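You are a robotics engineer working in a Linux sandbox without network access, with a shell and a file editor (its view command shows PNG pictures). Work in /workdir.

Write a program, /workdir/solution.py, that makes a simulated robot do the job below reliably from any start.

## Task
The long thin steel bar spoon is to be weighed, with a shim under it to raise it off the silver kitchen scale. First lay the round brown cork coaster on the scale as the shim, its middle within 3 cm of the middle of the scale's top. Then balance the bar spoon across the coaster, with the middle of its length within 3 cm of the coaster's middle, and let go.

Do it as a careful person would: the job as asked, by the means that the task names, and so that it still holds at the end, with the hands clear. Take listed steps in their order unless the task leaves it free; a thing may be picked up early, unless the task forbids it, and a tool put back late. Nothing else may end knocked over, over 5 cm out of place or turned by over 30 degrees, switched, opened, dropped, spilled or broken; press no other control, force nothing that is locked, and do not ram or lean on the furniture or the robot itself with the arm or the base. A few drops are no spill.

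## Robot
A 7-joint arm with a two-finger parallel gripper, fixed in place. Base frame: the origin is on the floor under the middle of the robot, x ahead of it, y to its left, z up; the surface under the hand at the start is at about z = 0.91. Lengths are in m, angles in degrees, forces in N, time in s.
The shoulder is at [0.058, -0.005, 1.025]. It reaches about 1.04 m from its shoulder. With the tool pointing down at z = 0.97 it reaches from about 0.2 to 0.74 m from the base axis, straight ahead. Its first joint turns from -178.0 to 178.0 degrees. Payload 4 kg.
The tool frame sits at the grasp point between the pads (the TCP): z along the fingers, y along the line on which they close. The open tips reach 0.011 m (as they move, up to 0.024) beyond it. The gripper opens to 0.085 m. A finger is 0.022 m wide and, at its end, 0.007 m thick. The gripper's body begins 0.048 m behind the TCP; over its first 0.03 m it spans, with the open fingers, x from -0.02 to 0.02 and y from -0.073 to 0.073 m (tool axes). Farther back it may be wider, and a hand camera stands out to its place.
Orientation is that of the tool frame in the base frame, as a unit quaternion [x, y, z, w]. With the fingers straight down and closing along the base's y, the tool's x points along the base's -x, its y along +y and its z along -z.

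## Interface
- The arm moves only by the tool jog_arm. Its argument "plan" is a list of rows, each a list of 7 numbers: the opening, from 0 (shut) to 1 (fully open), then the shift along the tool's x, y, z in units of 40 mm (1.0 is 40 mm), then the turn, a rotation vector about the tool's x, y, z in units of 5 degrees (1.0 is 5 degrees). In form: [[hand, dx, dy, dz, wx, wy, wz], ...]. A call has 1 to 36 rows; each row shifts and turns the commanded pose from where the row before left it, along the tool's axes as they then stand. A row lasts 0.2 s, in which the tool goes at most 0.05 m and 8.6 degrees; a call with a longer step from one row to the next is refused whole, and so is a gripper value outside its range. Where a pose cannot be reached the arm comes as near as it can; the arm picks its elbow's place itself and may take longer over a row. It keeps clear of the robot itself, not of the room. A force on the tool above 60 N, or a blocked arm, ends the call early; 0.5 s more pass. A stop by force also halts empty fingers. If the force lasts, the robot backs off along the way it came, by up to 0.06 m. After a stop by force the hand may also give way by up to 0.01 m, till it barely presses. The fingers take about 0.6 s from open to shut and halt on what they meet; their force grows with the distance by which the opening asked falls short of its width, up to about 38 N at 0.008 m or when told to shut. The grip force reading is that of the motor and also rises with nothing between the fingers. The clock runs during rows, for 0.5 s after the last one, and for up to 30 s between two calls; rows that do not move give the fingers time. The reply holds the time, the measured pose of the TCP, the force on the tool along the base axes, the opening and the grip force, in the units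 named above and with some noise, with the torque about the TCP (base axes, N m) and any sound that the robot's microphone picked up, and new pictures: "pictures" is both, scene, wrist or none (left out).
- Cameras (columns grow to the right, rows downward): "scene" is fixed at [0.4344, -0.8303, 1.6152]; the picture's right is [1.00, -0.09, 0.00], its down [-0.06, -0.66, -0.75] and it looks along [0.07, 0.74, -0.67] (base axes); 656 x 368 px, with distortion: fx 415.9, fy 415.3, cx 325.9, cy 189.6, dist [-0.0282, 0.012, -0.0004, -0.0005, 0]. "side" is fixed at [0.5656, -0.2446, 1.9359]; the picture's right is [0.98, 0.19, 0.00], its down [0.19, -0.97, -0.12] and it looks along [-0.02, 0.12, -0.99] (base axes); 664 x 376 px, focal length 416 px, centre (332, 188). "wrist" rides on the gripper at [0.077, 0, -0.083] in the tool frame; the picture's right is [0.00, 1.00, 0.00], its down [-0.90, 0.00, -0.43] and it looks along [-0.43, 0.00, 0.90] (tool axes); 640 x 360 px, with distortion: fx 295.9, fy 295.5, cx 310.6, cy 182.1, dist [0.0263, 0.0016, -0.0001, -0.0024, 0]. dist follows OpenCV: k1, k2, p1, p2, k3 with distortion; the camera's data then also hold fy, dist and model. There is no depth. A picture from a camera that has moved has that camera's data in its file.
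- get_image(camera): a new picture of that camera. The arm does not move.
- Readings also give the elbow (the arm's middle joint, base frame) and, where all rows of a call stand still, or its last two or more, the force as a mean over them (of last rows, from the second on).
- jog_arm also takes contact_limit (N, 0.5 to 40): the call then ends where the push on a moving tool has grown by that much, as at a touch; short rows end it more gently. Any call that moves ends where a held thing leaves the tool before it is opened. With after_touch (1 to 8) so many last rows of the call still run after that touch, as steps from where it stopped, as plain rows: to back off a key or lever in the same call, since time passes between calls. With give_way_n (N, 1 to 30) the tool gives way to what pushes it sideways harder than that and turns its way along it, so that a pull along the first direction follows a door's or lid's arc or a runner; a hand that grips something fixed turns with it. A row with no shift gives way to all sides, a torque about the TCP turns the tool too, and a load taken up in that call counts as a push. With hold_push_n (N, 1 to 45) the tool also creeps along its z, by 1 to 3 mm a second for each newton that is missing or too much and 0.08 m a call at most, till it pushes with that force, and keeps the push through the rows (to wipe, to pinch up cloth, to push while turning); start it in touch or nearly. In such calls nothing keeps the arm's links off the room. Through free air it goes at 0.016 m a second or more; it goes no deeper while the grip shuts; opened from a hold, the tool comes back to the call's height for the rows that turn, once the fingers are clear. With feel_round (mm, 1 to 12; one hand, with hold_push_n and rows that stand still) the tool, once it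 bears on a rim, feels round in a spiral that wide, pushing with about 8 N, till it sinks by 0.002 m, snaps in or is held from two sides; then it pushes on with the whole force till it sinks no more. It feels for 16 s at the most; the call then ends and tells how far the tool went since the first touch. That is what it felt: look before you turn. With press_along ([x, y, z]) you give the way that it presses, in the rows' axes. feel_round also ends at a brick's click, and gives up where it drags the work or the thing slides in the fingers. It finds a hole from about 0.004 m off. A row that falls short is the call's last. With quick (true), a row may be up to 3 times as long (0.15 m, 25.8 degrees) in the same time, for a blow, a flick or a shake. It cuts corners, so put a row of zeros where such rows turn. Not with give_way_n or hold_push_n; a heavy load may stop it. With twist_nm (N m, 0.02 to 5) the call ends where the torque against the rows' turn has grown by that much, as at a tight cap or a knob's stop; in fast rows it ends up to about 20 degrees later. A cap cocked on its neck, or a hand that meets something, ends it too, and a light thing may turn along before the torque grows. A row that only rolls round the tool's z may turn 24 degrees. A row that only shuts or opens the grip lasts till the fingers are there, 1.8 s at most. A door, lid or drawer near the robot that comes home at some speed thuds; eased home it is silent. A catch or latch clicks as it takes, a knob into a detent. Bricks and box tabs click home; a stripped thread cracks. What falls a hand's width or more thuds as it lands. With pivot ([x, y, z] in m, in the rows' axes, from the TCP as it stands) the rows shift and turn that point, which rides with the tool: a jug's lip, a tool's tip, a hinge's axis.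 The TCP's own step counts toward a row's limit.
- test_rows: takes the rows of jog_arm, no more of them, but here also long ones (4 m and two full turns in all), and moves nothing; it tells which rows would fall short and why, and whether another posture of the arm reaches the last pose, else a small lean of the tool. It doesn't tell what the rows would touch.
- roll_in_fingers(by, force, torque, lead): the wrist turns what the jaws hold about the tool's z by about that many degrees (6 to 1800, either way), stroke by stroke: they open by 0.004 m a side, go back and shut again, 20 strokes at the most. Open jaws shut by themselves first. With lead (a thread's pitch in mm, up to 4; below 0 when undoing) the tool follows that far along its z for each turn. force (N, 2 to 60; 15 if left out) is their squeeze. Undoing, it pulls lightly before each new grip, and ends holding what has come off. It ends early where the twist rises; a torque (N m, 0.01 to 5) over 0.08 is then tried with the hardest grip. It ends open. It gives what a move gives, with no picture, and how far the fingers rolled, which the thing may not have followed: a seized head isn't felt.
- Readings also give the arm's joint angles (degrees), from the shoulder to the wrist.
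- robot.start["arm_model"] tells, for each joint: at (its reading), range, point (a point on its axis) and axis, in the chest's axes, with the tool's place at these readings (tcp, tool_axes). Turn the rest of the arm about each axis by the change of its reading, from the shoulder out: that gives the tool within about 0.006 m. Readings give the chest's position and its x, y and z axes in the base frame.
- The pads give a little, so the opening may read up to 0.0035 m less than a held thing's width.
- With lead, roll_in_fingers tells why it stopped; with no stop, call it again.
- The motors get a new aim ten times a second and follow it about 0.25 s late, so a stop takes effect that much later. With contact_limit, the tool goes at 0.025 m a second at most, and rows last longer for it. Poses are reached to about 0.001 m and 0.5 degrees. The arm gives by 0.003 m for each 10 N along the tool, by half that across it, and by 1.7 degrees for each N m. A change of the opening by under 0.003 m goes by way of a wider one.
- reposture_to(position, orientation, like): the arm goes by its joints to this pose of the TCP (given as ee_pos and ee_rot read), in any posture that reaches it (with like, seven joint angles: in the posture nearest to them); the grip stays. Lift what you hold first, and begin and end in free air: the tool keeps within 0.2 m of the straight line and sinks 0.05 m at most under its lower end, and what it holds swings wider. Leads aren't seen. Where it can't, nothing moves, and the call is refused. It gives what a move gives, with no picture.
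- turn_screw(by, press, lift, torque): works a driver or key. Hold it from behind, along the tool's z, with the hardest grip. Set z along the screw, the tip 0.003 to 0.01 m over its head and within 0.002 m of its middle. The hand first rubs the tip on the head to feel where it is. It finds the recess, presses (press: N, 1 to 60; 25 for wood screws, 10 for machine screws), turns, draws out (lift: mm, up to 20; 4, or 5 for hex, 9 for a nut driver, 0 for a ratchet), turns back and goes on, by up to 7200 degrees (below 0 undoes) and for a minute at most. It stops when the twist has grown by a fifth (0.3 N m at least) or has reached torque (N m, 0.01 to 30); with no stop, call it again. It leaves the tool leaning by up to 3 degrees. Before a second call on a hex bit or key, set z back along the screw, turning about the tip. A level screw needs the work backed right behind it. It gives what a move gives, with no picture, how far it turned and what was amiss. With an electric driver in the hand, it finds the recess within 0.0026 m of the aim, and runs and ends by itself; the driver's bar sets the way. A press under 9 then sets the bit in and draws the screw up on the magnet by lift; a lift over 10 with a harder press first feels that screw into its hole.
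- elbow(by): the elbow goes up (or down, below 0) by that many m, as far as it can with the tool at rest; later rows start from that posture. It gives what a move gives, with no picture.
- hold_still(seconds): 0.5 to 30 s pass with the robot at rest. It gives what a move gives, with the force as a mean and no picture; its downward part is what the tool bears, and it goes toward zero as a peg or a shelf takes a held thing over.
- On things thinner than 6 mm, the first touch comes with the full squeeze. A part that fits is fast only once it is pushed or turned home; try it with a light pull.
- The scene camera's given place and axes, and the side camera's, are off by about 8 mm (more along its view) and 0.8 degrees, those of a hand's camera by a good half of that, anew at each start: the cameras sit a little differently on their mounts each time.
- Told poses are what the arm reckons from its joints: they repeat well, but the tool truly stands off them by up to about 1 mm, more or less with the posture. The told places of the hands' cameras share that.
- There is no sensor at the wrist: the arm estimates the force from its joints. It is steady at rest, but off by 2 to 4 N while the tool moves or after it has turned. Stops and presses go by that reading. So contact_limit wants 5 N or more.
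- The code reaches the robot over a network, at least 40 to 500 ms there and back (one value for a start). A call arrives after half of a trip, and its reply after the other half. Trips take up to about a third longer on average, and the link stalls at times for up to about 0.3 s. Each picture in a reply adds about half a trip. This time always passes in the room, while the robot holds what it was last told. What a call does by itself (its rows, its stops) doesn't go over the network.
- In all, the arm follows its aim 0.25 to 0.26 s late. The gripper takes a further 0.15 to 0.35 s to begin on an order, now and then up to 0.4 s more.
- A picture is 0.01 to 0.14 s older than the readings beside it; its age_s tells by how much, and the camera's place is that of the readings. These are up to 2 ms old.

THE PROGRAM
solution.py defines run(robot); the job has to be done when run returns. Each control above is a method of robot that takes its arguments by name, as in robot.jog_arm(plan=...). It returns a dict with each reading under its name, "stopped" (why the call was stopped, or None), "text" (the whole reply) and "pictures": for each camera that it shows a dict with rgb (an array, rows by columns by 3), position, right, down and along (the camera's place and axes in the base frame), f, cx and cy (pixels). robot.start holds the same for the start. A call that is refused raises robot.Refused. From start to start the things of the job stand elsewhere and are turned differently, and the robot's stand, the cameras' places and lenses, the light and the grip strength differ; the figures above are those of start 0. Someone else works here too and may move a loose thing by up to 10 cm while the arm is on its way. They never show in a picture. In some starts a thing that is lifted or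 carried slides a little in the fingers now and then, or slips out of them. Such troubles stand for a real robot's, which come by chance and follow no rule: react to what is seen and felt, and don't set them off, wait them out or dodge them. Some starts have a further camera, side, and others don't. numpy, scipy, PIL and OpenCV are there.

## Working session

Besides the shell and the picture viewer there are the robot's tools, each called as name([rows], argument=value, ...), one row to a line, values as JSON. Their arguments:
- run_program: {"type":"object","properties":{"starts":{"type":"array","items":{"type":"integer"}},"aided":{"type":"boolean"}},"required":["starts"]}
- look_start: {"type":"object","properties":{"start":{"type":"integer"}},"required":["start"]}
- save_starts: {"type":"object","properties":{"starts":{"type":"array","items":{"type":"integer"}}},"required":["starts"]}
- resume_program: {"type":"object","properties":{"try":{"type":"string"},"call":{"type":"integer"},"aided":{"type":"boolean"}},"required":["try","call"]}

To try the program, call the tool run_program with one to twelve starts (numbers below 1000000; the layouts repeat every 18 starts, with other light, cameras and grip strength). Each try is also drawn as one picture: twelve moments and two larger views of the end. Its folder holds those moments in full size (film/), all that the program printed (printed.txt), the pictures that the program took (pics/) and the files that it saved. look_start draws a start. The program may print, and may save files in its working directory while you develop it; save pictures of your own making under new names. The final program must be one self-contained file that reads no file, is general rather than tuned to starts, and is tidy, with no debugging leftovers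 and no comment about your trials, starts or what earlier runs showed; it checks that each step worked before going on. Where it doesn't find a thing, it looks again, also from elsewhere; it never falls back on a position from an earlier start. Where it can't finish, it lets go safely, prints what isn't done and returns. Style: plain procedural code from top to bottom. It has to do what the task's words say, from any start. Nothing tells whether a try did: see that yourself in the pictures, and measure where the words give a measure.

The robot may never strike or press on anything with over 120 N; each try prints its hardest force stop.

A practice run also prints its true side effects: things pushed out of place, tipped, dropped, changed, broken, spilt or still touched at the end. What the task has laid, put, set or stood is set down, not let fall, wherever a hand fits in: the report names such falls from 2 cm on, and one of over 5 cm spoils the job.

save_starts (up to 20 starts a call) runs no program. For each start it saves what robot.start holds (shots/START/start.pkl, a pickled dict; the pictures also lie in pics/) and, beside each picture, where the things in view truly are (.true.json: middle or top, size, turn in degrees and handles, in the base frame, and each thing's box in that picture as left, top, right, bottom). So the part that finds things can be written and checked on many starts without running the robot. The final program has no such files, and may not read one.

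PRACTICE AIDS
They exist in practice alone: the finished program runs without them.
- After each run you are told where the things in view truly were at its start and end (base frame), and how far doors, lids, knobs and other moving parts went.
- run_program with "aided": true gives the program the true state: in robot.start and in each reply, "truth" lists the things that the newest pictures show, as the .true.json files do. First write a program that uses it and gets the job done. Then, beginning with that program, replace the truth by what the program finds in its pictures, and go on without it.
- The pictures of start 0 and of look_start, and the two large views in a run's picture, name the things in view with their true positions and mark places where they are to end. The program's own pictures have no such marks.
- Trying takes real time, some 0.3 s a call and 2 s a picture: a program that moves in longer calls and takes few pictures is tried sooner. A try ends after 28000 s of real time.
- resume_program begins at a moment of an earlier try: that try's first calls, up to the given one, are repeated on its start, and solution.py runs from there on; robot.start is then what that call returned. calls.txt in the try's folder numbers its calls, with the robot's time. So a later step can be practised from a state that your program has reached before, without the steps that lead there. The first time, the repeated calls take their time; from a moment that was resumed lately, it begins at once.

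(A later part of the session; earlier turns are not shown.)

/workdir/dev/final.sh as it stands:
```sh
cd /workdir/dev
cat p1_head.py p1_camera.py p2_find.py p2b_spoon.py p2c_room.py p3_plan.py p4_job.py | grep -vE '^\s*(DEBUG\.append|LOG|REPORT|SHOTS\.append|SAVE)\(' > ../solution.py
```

```bash
cd /workdir/runs; for s in 153 77 89 86 145 132; do echo "== $s"; grep -v "edge\|scale \[\|scale None\|^posts\|^stopped.*changed\|^room\|^carry\|scale_from" 046_start$s/log.txt | cut -c1-130; done; sh ../dev/final.sh; cd ..; wc -l solution.py; grep -nE "DEBUG|LOG|REPORT|SHOTS|SAVE|truth" solution.py; awk 'length>120{print FILENAME": "FNR}' solution.py; python -m pyflakes solution.py 2>&1 | head
```

```text
== 153
[8] t=31.5 coaster [0.8495 0.0686] err [-0.5  0.6] (0.76 [0.8495 0.0686] 0.916 1 0.3 1 0.89)
[8] t=31.5 spoon [ 0.714  -0.0318  0.2083  0.913 ] err [-1.   1.2] (0.5 [ 0.714 -0.032  0.208] 0.913)
[9] t=65.8 coaster [0.8494 0.0685] err [-0.6  0.5] (0.9 [0.8494 0.0685] 0.916 1 0.2 1 1)
drag 0 28
slide [0.8494 0.0685] [0.8478 0.0685 0.9424] [0.5677 0.06   0.9424] 0
[10] t=79.0 coaster [0.8501 0.0681] err [0.1 0.1] (1 [0.8501 0.0681] 0.916 1 0 0.51 1)
[11] t=114.4 coaster [0.5865 0.0618] err [0.5 0.8] (0.98 [0.5865 0.0618] 0.916 1 0.03 1 1)
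slide [0.5865 0.0618] [0.6315 0.0879 0.9232] [ 0.4258 -0.0314  0.9232] 0.0853
[12] t=121.7 coaster [0.6502 0.0454] err [1.2 0.4] (0.99 [0.6502 0.0454] 0.916 1 0.02 0.72 1)
DOUBT coaster [0.6502 0.0454] [0.5865 0.0618] None
[13] t=127.6 coaster [0.6493 0.0455] err [0.3 0.5] (0.99 [0.6493 0.0455] 0.916 1 0.03 1 1)
slide [0.6493 0.0455] [0.7014 0.0466 0.9232] [0.4309 0.0408 0.9232] 0.0853
[14] t=135.0 coaster [0.6501 0.0454] err [1.1 0.4] (1 [0.6501 0.0454] 0.916 1 0 0.22 1)
[15] t=148.3 coaster [0.3945 0.0416] err [0.5 0.6] (0.92 [0.3945 0.0416] 0.916 1 0.14 1 0.99)
pinch (0.0596 55) [0.3945 0.0416] [0.3793 0.0014]
[17] t=197.5 coaster [ 0.5487 -0.3722] err [-0.3  0.8] (0.87 [ 0.5487 -0.3722] 0.934 1 0.25 1 1)
[18] t=203.7 spoon [ 0.715  -0.0326  0.      0.913 ] err [0.  0.4] (0.41 [ 0.715 -0.033  0.   ] 0.913)
grasp 0 18 0
[19] t=207.8 spoon [ 0.717  -0.0326  0.      0.913 ] err [2.  0.4] (0.3 [ 0.717 -0.033  0.   ] 0.913)
[20] t=223.0 coaster [ 0.5478 -0.3725] err [-1.2  0.5] (0.89 [ 0.5478 -0.3725] 0.934 0.99 0.2 0.6 1)
release 0.0041 [-0.0001 -0.0004 -0.    ]
[21] t=233.0 coaster [ 0.5481 -0.3744] err [0.1 0.6] (0.83 [ 0.5481 -0.3744] 0.934 1 0.31 1 0.98)
[21] t=233.0 spoon [  0.5473  -0.373  -25.5852   0.937 ] err [-1.7  2. ] (0.41 [  0.547  -0.373 -25.585] 0.937)
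== 77
[8] t=34.5 coaster [ 0.6489 -0.1301] err [-0.1 -0.1] (0.96 [ 0.6489 -0.1301] 0.916 1 0.09 1 1)
[8] t=34.5 spoon [0.694  0.0311 0.4167 0.913 ] err [-1.   0.1] (0.5 [0.694 0.031 0.417] 0.913)
[9] t=69.6 coaster [ 0.649  -0.1306] err [ 0.  -0.6] (0.97 [ 0.649  -0.1306] 0.916 1 0.06 1 1)
slide [ 0.649  -0.1306] [ 0.6984 -0.1307  0.9261] [ 0.4781 -0.1301  0.9261] 0.0853
[11] t=85.9 coaster None err None (0.11 [ 0.6421 -0.0656] 0.916 0.12 0.01 0.08 1) (0.633 -0.07 0.913) 0
DOUBT coaster None [ 0.649  -0.1306] None
[12] t=92.3 coaster [ 0.6335 -0.0704] err [ 0.5 -0.4] (0.95 [ 0.6335 -0.0704] 0.916 1 0.11 0.94 1)
slide [ 0.6335 -0.0704] [ 0.6856 -0.0706  0.9232] [ 0.4806 -0.0701  0.9232] 0.0853
[13] t=100.2 coaster [ 0.6337 -0.0704] err [ 0.7 -0.4] (1 [ 0.6337 -0.0704] 0.916 1 0 0.22 1)
[14] t=112.8 coaster [ 0.4459 -0.0713] err [-0.1 -0.3] (0.86 [ 0.4459 -0.0713] 0.916 1 0.2 1 0.96)
pinch (0 40) [ 0.4459 -0.0713] [ 0.4289 -0.0025]
[16] t=162.5 coaster [ 0.5753 -0.3145] err [ 0.3 -0.5] (0.96 [ 0.5753 -0.3145] 0.934 1 0.04 1 0.98)
[17] t=169.2 spoon [0.697  0.0305 0.1042 0.913 ] err [ 2.  -0.5] (0.48 [0.697 0.031 0.104] 0.913)
grasp 0.1042 6 0
[18] t=173.9 spoon [0.696  0.0305 0.1042 0.913 ] err [ 1.  -0.5] (0.34 [0.696 0.03  0.104] 0.913)
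[19] t=188.6 coaster [ 0.5735 -0.3141] err [-1.5 -0.1] (0.92 [ 0.5735 -0.3141] 0.934 1 0.11 0.57 0.97)
release 0.004 [ 0.      0.0002 -0.0001]
[20] t=200.7 coaster [ 0.574  -0.3151] err [ 1.  -0.1] (0.96 [ 0.574  -0.3151] 0.934 1 0.06 1 0.99)
[20] t=200.7 spoon [  0.5742  -0.3128 -64.181    0.937 ] err [1.2 0.2] (0.3 [  0.574  -0.313 -64.181] 0.937)
== 89
[8] t=34.2 coaster [ 0.7517 -0.1742] err [-2.3  1.8] (0.92 [ 0.7517 -0.1742] 0.916 1 0.14 1 0.98)
[8] t=34.2 spoon [ 0.742   0.09   -0.1042  0.913 ] err [-1.  2.] (0.49 [ 0.742  0.09  -0.104] 0.913)
[9] t=69.6 coaster [ 0.7521 -0.1744] err [-1.9  1.6] (0.97 [ 0.7521 -0.1744] 0.916 1 0.06 1 1)
slide [ 0.7521 -0.1744] [ 0.8008 -0.1829  0.9261] [ 0.4762 -0.1259  0.9261] 0.0853
[10] t=83.8 coaster [ 0.7521 -0.1734] err [-1.9  2.6] (0.93 [ 0.7521 -0.1734] 0.916 1 0 0.24 0.93)
[11] t=98.8 coaster [ 0.5679 -0.1397] err [-2.1  2.3] (0.97 [ 0.5679 -0.1397] 0.916 1 0.05 1 1)
slide [ 0.5679 -0.1397] [ 0.6186 -0.1516  0.9232] [ 0.4784 -0.1185  0.9232] 0.0853
[13] t=116.9 coaster [ 0.5684 -0.1388] err [-1.6  3.2] (1 [ 0.5684 -0.1388] 0.916 1 0 0.23 1)
[14] t=128.6 coaster [ 0.441  -0.1084] err [-2.   1.6] (0.86 [ 0.441  -0.1084] 0.916 1 0.22 1 0.97)
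pinch (0 40) [ 0.441  -0.1084] [ 0.4275 -0.0025]
[17] t=191.2 coaster [ 0.5195 -0.3275] err [-1.5  1.5] (0.9 [ 0.5195 -0.3275] 0.934 1 0.19 1 1)
[18] t=198.7 spoon [ 0.739   0.09   -0.1042  0.913 ] err [-4.  2.] (0.5 [ 0.739  0.09  -0.104] 0.913)
grasp -0.1042 12 0
[19] t=205.0 spoon [0.74   0.0896 0.3125 0.913 ] err [-3.   1.6] (0.28 [0.74  0.09  0.313] 0.913)
[20] t=220.5 coaster [ 0.5179 -0.3271] err [-3.1  1.9] (0.92 [ 0.5179 -0.3271] 0.934 0.99 0.14 0.61 1)
release 0.004 [ 0.0003 -0.0005 -0.0001]
[21] t=232.4 coaster [ 0.5199 -0.3268] err [-1.1  2.2] (0.87 [ 0.5199 -0.3268] 0.934 1 0.26 1 1)
[21] t=232.4 spoon [ 0.5238 -0.3271 -0.1963  0.937 ] err [-0.2  0.9] (0.22 [ 0.524 -0.327 -0.196] 0.937)
== 86
[8] t=28.3 coaster [ 0.7625 -0.1228] err [-0.5 -0.8] (0.93 [ 0.7625 -0.1228] 0.916 1 0.14 1 1)
[8] t=28.3 spoon [0.6476 0.043  0.3539 0.913 ] err [-0.4 -0. ] (0.61 [0.648 0.043 0.354] 0.913)
[9] t=60.5 coaster [ 0.7628 -0.1228] err [-0.2 -0.8] (0.94 [ 0.7628 -0.1228] 0.916 1 0.12 1 1)
slide [ 0.7628 -0.1228] [ 0.8117 -0.1301  0.9261] [ 0.3771 -0.0651  0.9261] 0.0853
[10] t=68.1 coaster [ 0.7637 -0.1231] err [ 0.7 -1.1] (1 [ 0.7637 -0.1231] 0.916 1 -0 0.22 1)
[11] t=83.8 coaster [ 0.3442 -0.0596] err [ 0.2 -0.6] (0.91 [ 0.3442 -0.0596] 0.916 1 0.18 1 1)
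pinch (0 40) [ 0.3442 -0.0596] [0.3287 0.0014]
[13] t=128.9 coaster [ 0.4253 -0.425 ] err [ 0.3 -1. ] (0.92 [ 0.4253 -0.425 ] 0.934 1 0.15 1 1)
[14] t=137.2 spoon [ 0.6456  0.0426 -0.0628  0.913 ] err [-2.4 -0.4] (0.51 [ 0.646  0.043 -0.063] 0.913)
grasp -0.06279 6 0
[15] t=140.7 spoon [ 0.6486  0.0426 -0.0628  0.913 ] err [ 0.6 -0.4] (0.34 [ 0.649  0.043 -0.063] 0.913)
[16] t=153.6 coaster [ 0.4255 -0.4249] err [ 0.5 -0.9] (0.92 [ 0.4255 -0.4249] 0.934 1 0.16 1 1)
[17] t=161.9 spoon [ 0.5569  0.0241 -0.625   0.913 ] err [0.9 0.1] (0.31 [ 0.554  0.025 -0.625] 0.921)
grasp -0.625 6 0
[18] t=170.5 spoon [ 0.5569  0.0235 -0.3125  0.913 ] err [ 0.9 -0.5] (0.37 [ 0.557  0.024 -0.313] 0.913)
[19] t=183.3 coaster [ 0.4249 -0.4241] err [-0.1 -0.1] (0.86 [ 0.4249 -0.4241] 0.934 0.99 0.18 0.57 0.96)
release 0.0041 [-0.0004 -0.0005  0.0006]
[20] t=193.3 coaster [ 0.4258 -0.4252] err [-0.2 -1.2] (0.9 [ 0.4258 -0.4252] 0.934 1 0.17 1 0.98)
[20] t=193.3 spoon [  0.425   -0.4255 -54.5955   0.937 ] err [ 1.  -1.5] (0.2 [  0.425  -0.426 -54.596] 0.937)
== 145
[8] t=32.0 coaster [ 0.5054 -0.0302] err [-0.6 -0.2] (0.97 [ 0.5054 -0.0302] 0.916 1 0.06 1 1)
[8] t=32.0 spoon [0.734 0.075 0.    0.913] err [0. 1.] (0.57 [0.734 0.075 0.   ] 0.913)
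[9] t=66.5 coaster [ 0.5055 -0.0302] err [-0.5 -0.2] (0.99 [ 0.5055 -0.0302] 0.916 1 0.03 1 1)
slide [ 0.5055 -0.0302] [ 0.5569 -0.0221  0.9232] [ 0.4797 -0.0342  0.9232] 0.0853
[10] t=73.0 coaster [ 0.5057 -0.0298] err [-0.3  0.2] (1 [ 0.5057 -0.0298] 0.916 1 0 0.22 1)
[11] t=81.5 coaster [ 0.4432 -0.0405] err [0.2 0.5] (0.87 [ 0.4432 -0.0405] 0.916 1 0.22 1 0.98)
pinch (0 40) [ 0.4432 -0.0405] [ 0.4286 -0.0007]
[13] t=129.7 coaster [ 0.666  -0.3027] err [0.  0.3] (0.94 [ 0.666  -0.3027] 0.934 1 0.1 1 0.98)
[14] t=136.0 spoon [0.734  0.074  0.1042 0.913 ] err [ 0. -0.] (0.51 [0.734 0.074 0.104] 0.913)
grasp 0.1042 12 0
[15] t=140.1 spoon [0.735  0.074  0.1042 0.913 ] err [1. 0.] (0.31 [0.735 0.074 0.104] 0.913)
[16] t=154.0 coaster [ 0.6654 -0.3023] err [-0.6  0.7] (0.88 [ 0.6654 -0.3023] 0.934 0.99 0.19 0.62 0.99)
release 0.0041 [-0.0002  0.0004  0.    ]
[17] t=164.4 coaster [ 0.6661 -0.3027] err [0.1 0.3] (0.9 [ 0.6661 -0.3027] 0.934 1 0.14 1 0.97)
[17] t=164.4 spoon [  0.6662  -0.3032 -64.9513   0.937 ] err [ 0.2 -0.2] (0.3 [  0.666  -0.303 -64.951] 0.937)
== 132
[8] t=37.5 coaster [ 0.4039 -0.0988] err [-0.1 -0.8] (0.96 [ 0.4039 -0.0988] 0.916 1 0.08 1 1)
[8] t=37.5 spoon [0.744  0.0327 0.4167 0.913 ] err [ 1.  -0.3] (0.52 [0.744 0.033 0.417] 0.913)
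[9] t=71.0 coaster [ 0.4038 -0.0989] err [-0.2 -0.9] (0.98 [ 0.4038 -0.0989] 0.916 1 0.04 1 1)
slide [ 0.4038 -0.0989] [ 0.4559 -0.0979  0.9232] [ 0.3801 -0.0993  0.9232] 0.0853
[10] t=79.1 coaster [ 0.4033 -0.0986] err [-0.7 -0.6] (1 [ 0.4033 -0.0986] 0.916 1 0 0.23 1)
[11] t=89.8 coaster [ 0.3425 -0.1005] err [-0.5 -0.5] (0.9 [ 0.3425 -0.1005] 0.916 1 0.2 1 1)
pinch (0 40) [ 0.3425 -0.1005] [0.3286 0.001 ]
[13] t=141.9 coaster [ 0.4913 -0.3543] err [-0.7 -1.3] (0.92 [ 0.4913 -0.3543] 0.934 1 0.12 1 0.98)
[14] t=149.4 spoon [ 0.744   0.0321 -0.1042  0.913 ] err [ 1.  -0.9] (0.49 [ 0.744  0.032 -0.104] 0.913)
grasp -0.1042 12 0
[15] t=154.7 spoon [ 0.743   0.0321 -0.1042  0.913 ] err [ 0.  -0.9] (0.31 [ 0.743  0.032 -0.104] 0.913)
[16] t=171.8 coaster [ 0.4911 -0.3544] err [-0.9 -1.4] (0.92 [ 0.4911 -0.3544] 0.934 1 0.13 1 0.98)
[17] t=180.0 spoon [  0.6661   0.0354 358.3125   0.913 ] err [-0.9 -0.6] (0.48 [ 0.666  0.035 -1.667] 0.913)
grasp -1.687 6 0
[18] t=191.7 spoon [  0.6691   0.0353 358.3125   0.913 ] err [ 2.1 -0.7] (0.31 [  0.669   0.035 358.313] 0.913)
[19] t=207.1 coaster [ 0.4903 -0.3544] err [-1.7 -1.4] (0.84 [ 0.4903 -0.3544] 0.934 1 0.16 0.63 0.91)
release 0.0041 [-0.0006  0.0003  0.0017]
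[20] t=218.8 coaster [ 0.4914 -0.3557] err [-0.6 -1.7] (0.91 [ 0.4914 -0.3557] 0.934 1 0.15 1 0.98)
[20] t=218.8 spoon [ 0.4913 -0.3561 -0.115   0.937 ] err [-0.7 -2.1] (0.41 [ 0.491 -0.356 -0.115] 0.937)
1310 solution.py
python3.13: No module named pyflakes
```

```bash
cd /workdir; python - <<'EOF'
import ast,re,collections
s=open('solution.py').read(); t=ast.parse(s)
loads=collections.Counter(n.id for n in ast.walk(t) if isinstance(n,ast.Name) and isinstance(n.ctx,ast.Load))
top=[]
for n in t.body:
    if isinstance(n,(ast.FunctionDef,ast.ClassDef)): top.append(n.name)
    elif isinstance(n,ast.Assign): top+=[x.id for tg in n.targets for x in ast.walk(tg) if isinstance(x,ast.Name)]
    elif isinstance(n,(ast.Import,ast.ImportFrom)): top+=[a.asname or a.name for a in n.names]
print('unused top', [x for x in top if not loads[x]])
import builtins
for f in ast.walk(t):
    if isinstance(f,ast.FunctionDef):
        st={n.id for n in ast.walk(f) if isinstance(n,ast.Name) and isinstance(n.ctx,ast.Store)}|{a.arg for a in ast.walk(f) if isinstance(a,ast.arg)}
        ld={n.id for n in ast.walk(f) if isinstance(n,ast.Name) and isinstance(n.ctx,ast.Load)}
        if st-ld-{'_'}: print(f.name,'unused',st-ld-{'_'})
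allst={n.id for n in ast.walk(t) if isinstance(n,ast.Name) and isinstance(n.ctx,ast.Store)}|{a.arg for a in ast.walk(t) if isinstance(a,ast.arg)}|{f.name for f in ast.walk(t) if isinstance(f,(ast.FunctionDef,ast.ExceptHandler))}|set(top)
print('undefined',[x for x in loads if x not in allst and not hasattr(builtins,x)])
EOF
sed -n 1,8p solution.py; sed -n '/^def demand_room/,/^def come_down/p;/^def reach_for_coaster/,/^def pinch_coaster/p;/^def spoon_goal/,$p' solution.py
```

```text
unused top ['run']
undefined []
"""Lay the cork coaster on the kitchen scale and balance the bar spoon across it.

The coaster is wider than the gripper opens, so it is drawn to the counter's edge and pinched where it overhangs.
All looking is done with the hand camera. A pose is a pair of the TCP's position and the tool's axes (columns).
"""
from itertools import combinations, product

import cv2
def demand_room(room, poses, width, skip):
    gap = np.min(clearance(room, poses, hand_balls(width), skip))
    if gap < -0.008:
        raise Trouble("there is no room for the hand")


def come_down(arm, room, pose, height, skip=()):
def reach_for_coaster(arm, room, first, last, width, skip=()):
    """Brings the hand to just above the first pose of a slide, provided that it has room all the way to the last."""
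    demand_room(room, between(first, last, np.linspace(0, 1, 12)), width, skip)
    arm["opening"] = width / FULL_OPEN
    come_down(arm, room, first, 0.015, skip)


def coaster_is_there(arm, room, least_in_view):
    seen = find_coaster([look(arm)], room, around(room["coaster"], 0.11), least_in_view)
    return still_there(room, "coaster", seen)


def pull_coaster(arm, room, goal, floor=COUNTER_Z, width=FULL_OPEN):
    """Draws the coaster straight to the goal between the two finger tips, if it still lies where it was seen."""
    start = room["coaster"]
    skip = ["scale"] if scale_distance(room["scale"], goal) < 0 else []
    back, lean = bearing(start - goal), pull_costs(room, start, goal[None], floor, width, skip)[1][0]
    first, last = (cradle_pose(xy, floor, back, lean, width) for xy in (start + 0.015 * heading(back), goal))
    reach_for_coaster(arm, room, first, last, width, skip)
    if not touches(arm, first) and coaster_is_there(arm, room, 0.15):
        move(arm, first, last, step=0.01)
        move(arm, shifted(last, at_height(0.006 * heading(back), 0)))
        room["coaster"] = goal
    go_up(arm, room, skip)


def drag_coaster(arm, room, goal):
    """Drags the coaster slowly under the light press of the shut finger tips, where they can't get behind it."""
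    grip = drag_costs(room, room["coaster"], goal[None])[1][0]
    first, last = (press_pose(xy, *grip) for xy in (room["coaster"], goal))
    reach_for_coaster(arm, room, first, last, 0)
    if coaster_is_there(arm, room, 0.15) and not touches(arm, first):
        move(arm, shifted(first, -DRAG_PRESS * UP), shifted(last, -DRAG_PRESS * UP), step=0.0025)
        room["coaster"] = goal
    go_up(arm, room)


def pinch_coaster(arm, room, yaw):
def spoon_goal(room, on_coaster):
    if on_coaster:
        return np.array([*room["coaster"], room["scale"][2], SCALE_Z + COASTER_H + SHAFT_H])
    return room["spoon's own place"]


def set_spoon_down(arm, room, grip, on_coaster):
    """Brings the held spoon down on the coaster, if that is wanted and still there, or else in its own place."""
    balls = with_spoon(*grip[1:])
    lay = plan_lay(room, spoon_goal(room, on_coaster), *grip)[1]
    carry_spoon(arm, room, lay, balls)
    if on_coaster and not coaster_is_there(arm, room, 0.3):
        lay = plan_lay(room, spoon_goal(room, False), *grip)[1]
        carry_spoon(arm, room, lay, balls)
    touches(arm, shifted(lay, -0.008 * UP))
    move(arm, shifted(arm["aim"], 0.0005 * UP))


def spoon_under(room, pose, offset):
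    """Where the spoon comes to lie when it leaves the hand in this pose."""
    yaw, tip = bearing(pose[1][:, 0]), pose[0] + tip_reach(0) * pose[1][:, 2]
    spoon = np.append(tip[:2] - offset * heading(yaw), yaw)
    return np.append(spoon, resting_height(room, spoon))


def lay_spoon(arm, room, on_coaster):
    """Takes the spoon by the middle of its shaft, if it still lies where it was seen, sets it down and lets go."""
    grip = plan_grasp(room, spoon_goal(room, on_coaster))
    grasp = grasp_pose(room["spoon"], *grip)
    demand_room(room, shifted(grasp, 0.01 * UP), SPOON_OPENING * FULL_OPEN, ["spoon", "scale"])
    arm["opening"] = SPOON_OPENING
    come_down(arm, room, plan_close_look(room, grip[0], grip[2]), 0)
    seen = refit_spoon([look(arm)], room["spoon"], 0.012)
    if (not on_coaster or still_there(room, "spoon", seen)) and pinch_spoon(arm, grasp):
        try:
            set_spoon_down(arm, room, grip, on_coaster)
        finally:
            room["spoon"] = spoon_under(room, arm["aim"], grip[2])
    set_fingers(arm, SPOON_OPENING)
    go_up(arm, room, ["spoon", "scale"])


def retrieve_spoon(arm, room):
    """Lays a spoon of which only the shaft shows, as when it has rolled on its side, flat in its own place again."""
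    spoon = find_shaft([look_at(arm, room, room["spoon"][:2] + aside) for aside in ASIDES], room)
    if spoon is None:
        raise Trouble("the spoon is not where it was")
    room["spoon"] = spoon
    lay_spoon(arm, room, on_coaster=False)


def next_step(arm, room):
    """Looks at how things stand and takes one step toward the goal; tells whether the job is done."""
    room["not done"] = "the coaster is not seen on the middle of the scale, so the spoon is not balanced there either"
    shot = seek(arm, room, "coaster")
    if length(room["coaster"] - room["scale"][:2]) < 0.25:
        seek(arm, room, "scale", shot)
    coaster, scale = room["coaster"], room["scale"]
    centred = length(coaster - scale[:2]) < (MOST_OFFSET if is_raised(room["spoon"]) else GOOD_OFFSET)
    if centred:
        room["not done"] = "the spoon is not seen balanced across the coaster"
    if centred or is_raised(room["spoon"]):
        try:
            seek(arm, room, "spoon", shot if length(room["spoon"][:2] - coaster) < 0.05 else None)
        except Unseen:
            retrieve_spoon(arm, room)
            return False
    rim = scale_distance(scale, coaster)
    if centred and length(room["spoon"][:2] - coaster) < MOST_OFFSET:
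        return True
    if centred or is_raised(room["spoon"]):
        lay_spoon(arm, room, on_coaster=centred)
    elif rim < -0.005:
        pull_coaster(arm, room, scale[:2], SCALE_Z)
    elif rim < COASTER_R - 0.006:
        way = coaster + np.outer(np.linspace(0, 1, 100), scale[:2] - coaster)
        pull_coaster(arm, room, way[np.argmax(scale_distance(scale, way) < -0.022)], width=0.04)
    elif coaster[0] - edge_x(room["edge"], coaster[1]) < EDGE_SEAT + 0.006 and plan_pinch(room, coaster)[0] < 0.6:
        lay_coaster(arm, room)
    else:
        goal, by_drag = plan_slide(room)
        (drag_coaster if by_drag else pull_coaster)(arm, room, goal)
    return False


def run(robot):
    arm = {"robot": robot, "reply": robot.start, "aim": pose_of(robot.start), "opening": 1.0,
           "mount": np.zeros(6), "surveys": 0}
    room = {"doubts": {}, "not done": "neither the coaster nor the spoon has been laid"}
    setbacks = 0
    while arm["surveys"] < 20 and setbacks < 8:
        try:
            survey(arm, room)
            for _ in range(10):
                if next_step(arm, room):
                    print("Done: the coaster lies on the middle of the scale, with the spoon balanced across it.")
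                    return
        except (Trouble, robot.Refused) as trouble:
            print(f"A step did not work: {trouble}")
            setbacks += not isinstance(trouble, Slipped)
            get_clear(arm, room)
    print(f"Not done: {room['not done']}.")
```

```bash
cp /workdir/solution.py /workdir/dev/final_d.py
```

```text
(no output)
```

run_program(starts=[156,157,158,159,160,161,162,163,164,165,166,167])

```text
start 156: the program ran to its end; ended at 247 s after 109 calls; force stops 0; side effects: none; picture: runs/047_start156/film.png
truly, at the start (base frame, m): coaster middle [0.382, -0.032, 0.913], turned 59.0 degrees; kitchen scale middle [0.535, -0.292, 0.919], turned 136.0 degrees; bar spoon middle [0.52, 0.152, 0.914], turned 0.0 degrees; kitchen scale tare button middle [0.555, -0.192, 0.929], slid to -0.0 (shut 0.0, open 0.002)
truly, at the end (base frame, m): coaster middle [0.538, -0.292, 0.931], turned 46.0 degrees; kitchen scale middle [0.535, -0.292, 0.919], turned 136.0 degrees; bar spoon middle [0.536, -0.29, 0.936], turned -21.0 degrees; kitchen scale tare button middle [0.555, -0.192, 0.929], slid to -0.0 (shut 0.0, open 0.002); pineapple middle [0.8, -0.28, 1.045], turned -90.0 degrees; tall glass middle [0.686, -0.04, 0.985], turned -90.0 degrees; top back bar drawer middle [0.575, -0.143, 0.787], slid to 0.0 (shut 0.0, open 0.475)
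truly, parts that move: kitchen scale tare button slides from 0 (shut) to 2 (open) mm: -0 at the start, -0 to -0 on the way, -0 at the end; top back bar drawer slides from 0 (shut) to 475 (open) mm: 0 at the start, 0 to 0 on the way, 0 at the end; tap spout turns from 0 (shut) to 60 (open) degrees: 0 at the start, 0 to 0 on the way, 0 at the end; second back bar drawer slides from 0 (shut) to 475 (open) mm: 0 at the start, 0 to 0 on the way, 0 at the end; third back bar drawer slides from 0 (shut) to 475 (open) mm: 0 at the start, 0 to 0 on the way, 0 at the end; tap lever turns from 0 (shut) to 40 (open) degrees: 0 at the start, 0 to 0 on the way, 0 at the end
A step did not work: a move was stopped: stopped in row 8: the held thing left the tool; the commanded pose is now the measured one
Done: the coaster lies on the middle of the scale, with the spoon balanced across it.

start 157: the program ran to its end; ended at 162 s after 67 calls; force stops 0; side effects: none; picture: runs/047_start157/film.png
truly, at the start (base frame, m): coaster middle [0.557, -0.042, 0.913], turned -68.0 degrees; kitchen scale middle [0.481, -0.306, 0.919], turned 27.0 degrees; bar spoon middle [0.564, 0.117, 0.914], turned 0.0 degrees; kitchen scale tare button middle [0.569, -0.358, 0.929], slid to -0.0 (shut 0.0, open 0.002)
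truly, at the end (base frame, m): coaster middle [0.485, -0.305, 0.931], turned -73.0 degrees; kitchen scale middle [0.481, -0.306, 0.919], turned 27.0 degrees; bar spoon middle [0.484, -0.304, 0.936], turned 5.0 degrees; kitchen scale tare button middle [0.569, -0.358, 0.929], slid to -0.0 (shut 0.0, open 0.002); top back bar drawer middle [0.625, -0.193, 0.787], slid to 0.0 (shut 0.0, open 0.475); pineapple middle [0.85, -0.33, 1.045], turned -90.0 degrees; tall glass middle [0.77, -0.056, 0.985], turned -90.0 degrees
truly, parts that move: kitchen scale tare button slides from 0 (shut) to 2 (open) mm: -0 at the start, -0 to -0 on the way, -0 at the end; tap spout turns from 0 (shut) to 60 (open) degrees: 0 at the start, 0 to 0 on the way, 0 at the end; top back bar drawer slides from 0 (shut) to 475 (open) mm: 0 at the start, 0 to 0 on the way, 0 at the end; second back bar drawer slides from 0 (shut) to 475 (open) mm: 0 at the start, 0 to 0 on the way, 0 at the end; tap lever turns from 0 (shut) to 40 (open) degrees: 0 at the start, 0 to 0 on the way, 0 at the end
Done: the coaster lies on the middle of the scale, with the spoon balanced across it.

start 158: the program ran to its end; ended at 197 s after 68 calls; force stops 0; side effects: none; picture: runs/047_start158/film.png
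truly, at the start (base frame, m): coaster middle [0.763, -0.122, 0.913], turned 159.0 degrees; kitchen scale middle [0.424, -0.423, 0.919], turned 103.0 degrees; bar spoon middle [0.648, 0.043, 0.914], turned 0.0 degrees; kitchen scale tare button middle [0.495, -0.35, 0.929], slid to -0.0 (shut 0.0, open 0.002); tall glass middle [0.72, -0.265, 0.985], turned -90.0 degrees; top back bar drawer middle [0.575, -0.243, 0.787], slid to 0.0 (shut 0.0, open 0.475); pineapple middle [0.8, -0.38, 1.045], turned -90.0 degrees
truly, at the end (base frame, m): coaster middle [0.426, -0.424, 0.931], turned 123.0 degrees; kitchen scale middle [0.424, -0.423, 0.919], turned 103.0 degrees; bar spoon middle [0.426, -0.423, 0.936], turned -56.0 degrees; kitchen scale tare button middle [0.495, -0.35, 0.929], slid to -0.0 (shut 0.0, open 0.002); tall glass middle [0.72, -0.265, 0.985], turned -90.0 degrees; pineapple middle [0.8, -0.38, 1.045], turned -90.0 degrees
truly, parts that move: kitchen scale tare button slides from 0 (shut) to 2 (open) mm: -0 at the start, -0 to -0 on the way, -0 at the end; top back bar drawer slides from 0 (shut) to 475 (open) mm: 0 at the start, 0 to 0 on the way, 0 at the end; tap spout turns from 0 (shut) to 60 (open) degrees: 0 at the start, 0 to 0 on the way, 0 at the end; tap lever turns from 0 (shut) to 40 (open) degrees: 0 at the start, 0 to 0 on the way, 0 at the end
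Done: the coaster lies on the middle of the scale, with the spoon balanced across it.

start 159: the program ran to its end; ended at 200 s after 83 calls; force stops 0; side effects: none; picture: runs/047_start159/film.png
truly, at the start (base frame, m): coaster middle [0.497, 0.094, 0.913], turned 98.0 degrees; kitchen scale middle [0.632, -0.119, 0.919], turned 114.0 degrees; bar spoon middle [0.684, 0.186, 0.914], turned 0.0 degrees; kitchen scale tare button middle [0.687, -0.033, 0.929], slid to -0.0 (shut 0.0, open 0.002)
truly, at the end (base frame, m): coaster middle [0.631, -0.121, 0.931], turned 85.0 degrees; kitchen scale middle [0.632, -0.119, 0.919], turned 114.0 degrees; bar spoon middle [0.633, -0.122, 0.936], turned -40.0 degrees; kitchen scale tare button middle [0.687, -0.033, 0.929], slid to -0.0 (shut 0.0, open 0.002); tall glass middle [0.82, 0.0, 0.985], turned -90.0 degrees; top back bar drawer middle [0.675, -0.143, 0.787], slid to 0.0 (shut 0.0, open 0.475); pineapple middle [0.9, -0.28, 1.045], turned -90.0 degrees
truly, parts that move: kitchen scale tare button slides from 0 (shut) to 2 (open) mm: -0 at the start, -0 to -0 on the way, -0 at the end; top back bar drawer slides from 0 (shut) to 475 (open) mm: 0 at the start, 0 to 0 on the way, 0 at the end; second back bar drawer slides from 0 (shut) to 475 (open) mm: 0 at the start, 0 to 0 on the way, 0 at the end; tap spout turns from 0 (shut) to 60 (open) degrees: 0 at the start, 0 to 0 on the way, 0 at the end
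Done: the coaster lies on the middle of the scale, with the spoon balanced across it.

start 160: the program ran to its end; ended at 245 s after 107 calls; force stops 0; side effects: none; picture: runs/047_start160/film.png
truly, at the start (base frame, m): coaster middle [0.479, -0.037, 0.913], turned 29.0 degrees; kitchen scale middle [0.479, -0.256, 0.919], turned 16.0 degrees; bar spoon middle [0.481, 0.107, 0.914], turned 0.0 degrees; kitchen scale tare button middle [0.556, -0.323, 0.929], slid to -0.0 (shut 0.0, open 0.002); top back bar drawer middle [0.575, -0.193, 0.787], slid to 0.0 (shut 0.0, open 0.475); tall glass middle [0.72, -0.051, 0.985], turned -90.0 degrees; pineapple middle [0.8, -0.33, 1.045], turned -90.0 degrees
truly, at the end (base frame, m): coaster middle [0.479, -0.255, 0.931], turned 23.0 degrees; kitchen scale middle [0.479, -0.256, 0.919], turned 16.0 degrees; bar spoon middle [0.48, -0.255, 0.936], turned 4.0 degrees; kitchen scale tare button middle [0.556, -0.323, 0.929], slid to -0.0 (shut 0.0, open 0.002); tall glass middle [0.72, -0.051, 0.985], turned -90.0 degrees; pineapple middle [0.8, -0.33, 1.045], turned -90.0 degrees
truly, parts that move: kitchen scale tare button slides from 0 (shut) to 2 (open) mm: -0 at the start, -0 to -0 on the way, -0 at the end; top back bar drawer slides from 0 (shut) to 475 (open) mm: 0 at the start, 0 to 0 on the way, 0 at the end; tap spout turns from 0 (shut) to 60 (open) degrees: 0 at the start, 0 to 0 on the way, 0 at the end; tap lever turns from 0 (shut) to 40 (open) degrees: 0 at the start, 0 to 0 on the way, 0 at the end
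A step did not work: a pose was out of reach
The hand is not yet clear: a pose was out of reach
Done: the coaster lies on the middle of the scale, with the spoon balanced across it.

start 161: the program ran to its end; ended at 194 s after 77 calls; force stops 0; side effects: none; picture: runs/047_start161/film.png
truly, at the start (base frame, m): coaster middle [0.754, -0.176, 0.913], turned -137.0 degrees; kitchen scale middle [0.52, -0.326, 0.919], turned -15.0 degrees; bar spoon middle [0.743, 0.088, 0.914], turned 0.0 degrees
truly, at the end (base frame, m): coaster middle [0.524, -0.323, 0.931], turned -154.0 degrees; kitchen scale middle [0.52, -0.326, 0.919], turned -15.0 degrees; bar spoon middle [0.526, -0.322, 0.936], turned -1.0 degrees; kitchen scale tare button middle [0.551, -0.423, 0.929], slid to -0.0 (shut 0.0, open 0.002); top back bar drawer middle [0.675, -0.192, 0.787], slid to 0.0 (shut 0.0, open 0.475); pineapple middle [0.9, -0.33, 1.045], turned -90.0 degrees
truly, parts that move: kitchen scale tare button slides from 0 (shut) to 2 (open) mm: -0 at the start, -0 to -0 on the way, -0 at the end; tap spout turns from 0 (shut) to 60 (open) degrees: 0 at the start, 0 to 0 on the way, 0 at the end; top back bar drawer slides from 0 (shut) to 475 (open) mm: 0 at the start, 0 to 0 on the way, 0 at the end; second back bar drawer slides from 0 (shut) to 475 (open) mm: 0 at the start, 0 to 0 on the way, 0 at the end; third back bar drawer slides from 0 (shut) to 475 (open) mm: 0 at the start, 0 to 0 on the way, 0 at the end; tap lever turns from 0 (shut) to 40 (open) degrees: 0 at the start, 0 to 0 on the way, 0 at the end
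Done: the coaster lies on the middle of the scale, with the spoon balanced across it.

start 162: the program ran to its end; ended at 165 s after 67 calls; force stops 0; side effects: none; picture: runs/047_start162/film.png
truly, at the start (base frame, m): coaster middle [0.481, -0.051, 0.913], turned -88.0 degrees; kitchen scale middle [0.555, -0.36, 0.919], turned 102.0 degrees; bar spoon middle [0.73, 0.097, 0.914], turned 0.0 degrees; tall glass middle [0.77, -0.003, 0.985], turned -90.0 degrees
truly, at the end (base frame, m): coaster middle [0.554, -0.36, 0.931], turned -116.0 degrees; kitchen scale middle [0.555, -0.36, 0.919], turned 101.0 degrees; bar spoon middle [0.553, -0.359, 0.936], turned -55.0 degrees; kitchen scale tare button middle [0.628, -0.289, 0.929], slid to -0.0 (shut 0.0, open 0.002); pineapple middle [0.85, -0.33, 1.045], turned -90.0 degrees; top back bar drawer middle [0.625, -0.192, 0.787], slid to 0.0 (shut 0.0, open 0.475)
truly, parts that move: kitchen scale tare button slides from 0 (shut) to 2 (open) mm: -0 at the start, -0 to -0 on the way, -0 at the end; tap spout turns from 0 (shut) to 60 (open) degrees: 0 at the start, 0 to 0 on the way, 0 at the end; top back bar drawer slides from 0 (shut) to 475 (open) mm: 0 at the start, 0 to 0 on the way, 0 at the end; second back bar drawer slides from 0 (shut) to 475 (open) mm: 0 at the start, 0 to 0 on the way, 0 at the end; tap lever turns from 0 (shut) to 40 (open) degrees: 0 at the start, 0 to 0 on the way, 0 at the end
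Done: the coaster lies on the middle of the scale, with the spoon balanced across it.

start 163: the program ran to its end; ended at 187 s after 75 calls; force stops 0; side effects: none; picture: runs/047_start163/film.png
truly, at the start (base frame, m): coaster middle [0.506, -0.03, 0.913], turned 177.0 degrees; kitchen scale middle [0.657, -0.305, 0.919], turned -86.0 degrees; bar spoon middle [0.734, 0.074, 0.914], turned 0.0 degrees; kitchen scale tare button middle [0.575, -0.365, 0.929], slid to -0.0 (shut 0.0, open 0.002)
truly, at the end (base frame, m): coaster middle [0.659, -0.304, 0.931], turned 150.0 degrees; kitchen scale middle [0.657, -0.305, 0.919], turned -86.0 degrees; bar spoon middle [0.659, -0.304, 0.936], turned -65.0 degrees; kitchen scale tare button middle [0.575, -0.365, 0.929], slid to -0.0 (shut 0.0, open 0.002); pineapple middle [0.9, -0.28, 1.045], turned -90.0 degrees; tall glass middle [0.767, -0.04, 0.985], turned -90.0 degrees
truly, parts that move: kitchen scale tare button slides from 0 (shut) to 2 (open) mm: -0 at the start, -0 to -0 on the way, -0 at the end; top back bar drawer slides from 0 (shut) to 475 (open) mm: 0 at the start, 0 to 0 on the way, 0 at the end
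Done: the coaster lies on the middle of the scale, with the spoon balanced across it.

start 164: the program ran to its end; ended at 216 s after 79 calls; force stops 0; side effects: none; picture: runs/047_start164/film.png
truly, at the start (base frame, m): coaster middle [0.626, -0.099, 0.913], turned 76.0 degrees; kitchen scale middle [0.545, -0.301, 0.919], turned -65.0 degrees; bar spoon middle [0.494, 0.092, 0.914], turned 0.0 degrees; kitchen scale tare button middle [0.491, -0.388, 0.929], slid to -0.0 (shut 0.0, open 0.002)
truly, at the end (base frame, m): coaster middle [0.545, -0.303, 0.931], turned 57.0 degrees; kitchen scale middle [0.545, -0.301, 0.919], turned -65.0 degrees; bar spoon middle [0.546, -0.304, 0.936], turned -40.0 degrees; kitchen scale tare button middle [0.491, -0.388, 0.929], slid to -0.0 (shut 0.0, open 0.002); tall glass middle [0.77, -0.005, 0.985], turned -90.0 degrees
truly, parts that move: kitchen scale tare button slides from 0 (shut) to 2 (open) mm: -0 at the start, -0 to -0 on the way, -0 at the end
Done: the coaster lies on the middle of the scale, with the spoon balanced across it.

start 165: the program ran to its end; ended at 184 s after 67 calls; force stops 0; side effects: none; picture: runs/047_start165/film.png
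truly, at the start (base frame, m): coaster middle [0.657, -0.016, 0.913], turned -72.0 degrees; kitchen scale middle [0.592, -0.338, 0.919], turned 61.0 degrees; bar spoon middle [0.789, 0.075, 0.914], turned 0.0 degrees
truly, at the end (base frame, m): coaster middle [0.591, -0.337, 0.931], turned -106.0 degrees; kitchen scale middle [0.592, -0.338, 0.919], turned 61.0 degrees; bar spoon middle [0.59, -0.338, 0.936], turned 39.0 degrees; kitchen scale tare button middle [0.694, -0.332, 0.929], slid to -0.0 (shut 0.0, open 0.002); tall glass middle [0.82, -0.149, 0.985], turned -90.0 degrees; pineapple middle [0.9, -0.33, 1.045], turned -90.0 degrees; top back bar drawer middle [0.675, -0.193, 0.787], slid to 0.0 (shut 0.0, open 0.475)
truly, parts that move: kitchen scale tare button slides from 0 (shut) to 2 (open) mm: -0 at the start, -0 to -0 on the way, -0 at the end; top back bar drawer slides from 0 (shut) to 475 (open) mm: 0 at the start, 0 to 0 on the way, 0 at the end; second back bar drawer slides from 0 (shut) to 475 (open) mm: 0 at the start, 0 to 0 on the way, 0 at the end; tap lever turns from 0 (shut) to 40 (open) degrees: 0 at the start, 0 to 0 on the way, 0 at the end
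Done: the coaster lies on the middle of the scale, with the spoon balanced across it.

start 166: the program ran to its end; ended at 187 s after 72 calls; force stops 0; side effects: none; picture: runs/047_start166/film.png
truly, at the start (base frame, m): coaster middle [0.499, -0.136, 0.913], turned -156.0 degrees; kitchen scale middle [0.467, -0.377, 0.919], turned -95.0 degrees; bar spoon middle [0.533, 0.085, 0.914], turned 0.0 degrees; tall glass middle [0.692, -0.14, 0.985], turned -90.0 degrees
truly, at the end (base frame, m): coaster middle [0.467, -0.377, 0.931], turned -177.0 degrees; kitchen scale middle [0.467, -0.377, 0.919], turned -95.0 degrees; bar spoon middle [0.466, -0.379, 0.936], turned 60.0 degrees; kitchen scale tare button middle [0.376, -0.424, 0.929], slid to -0.0 (shut 0.0, open 0.002); tall glass middle [0.692, -0.14, 0.985], turned -90.0 degrees; top back bar drawer middle [0.625, -0.243, 0.787], slid to 0.0 (shut 0.0, open 0.475); pineapple middle [0.85, -0.38, 1.045], turned -90.0 degrees
truly, parts that move: kitchen scale tare button slides from 0 (shut) to 2 (open) mm: -0 at the start, -0 to -0 on the way, -0 at the end; tap spout turns from 0 (shut) to 60 (open) degrees: 0 at the start, 0 to 0 on the way, 0 at the end; tap lever turns from 0 (shut) to 40 (open) degrees: 0 at the start, 0 to 0 on the way, 0 at the end; top back bar drawer slides from 0 (shut) to 475 (open) mm: 0 at the start, 0 to 0 on the way, 0 at the end; second back bar drawer slides from 0 (shut) to 475 (open) mm: 0 at the start, 0 to 0 on the way, 0 at the end
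Done: the coaster lies on the middle of the scale, with the spoon balanced across it.

start 167: the program ran to its end; ended at 207 s after 77 calls; force stops 0; side effects: none; picture: runs/047_start167/film.png
truly, at the start (base frame, m): coaster middle [0.649, -0.13, 0.913], turned 167.0 degrees; kitchen scale middle [0.574, -0.314, 0.919], turned 92.0 degrees; bar spoon middle [0.695, 0.031, 0.914], turned 0.0 degrees; kitchen scale tare button middle [0.658, -0.257, 0.929], slid to -0.0 (shut 0.0, open 0.002)
truly, at the end (base frame, m): coaster middle [0.573, -0.316, 0.931], turned 143.0 degrees; kitchen scale middle [0.574, -0.314, 0.919], turned 92.0 degrees; bar spoon middle [0.572, -0.315, 0.936], turned -65.0 degrees; kitchen scale tare button middle [0.658, -0.257, 0.929], slid to -0.0 (shut 0.0, open 0.002); tall glass middle [0.82, -0.181, 0.985], turned -90.0 degrees; pineapple middle [0.9, -0.38, 1.045], turned -90.0 degrees
truly, parts that move: kitchen scale tare button slides from 0 (shut) to 2 (open) mm: -0 at the start, -0 to -0 on the way, -0 at the end; top back bar drawer slides from 0 (shut) to 475 (open) mm: 0 at the start, 0 to 0 on the way, 0 at the end
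Done: the coaster lies on the middle of the scale, with the spoon balanced across it.
```

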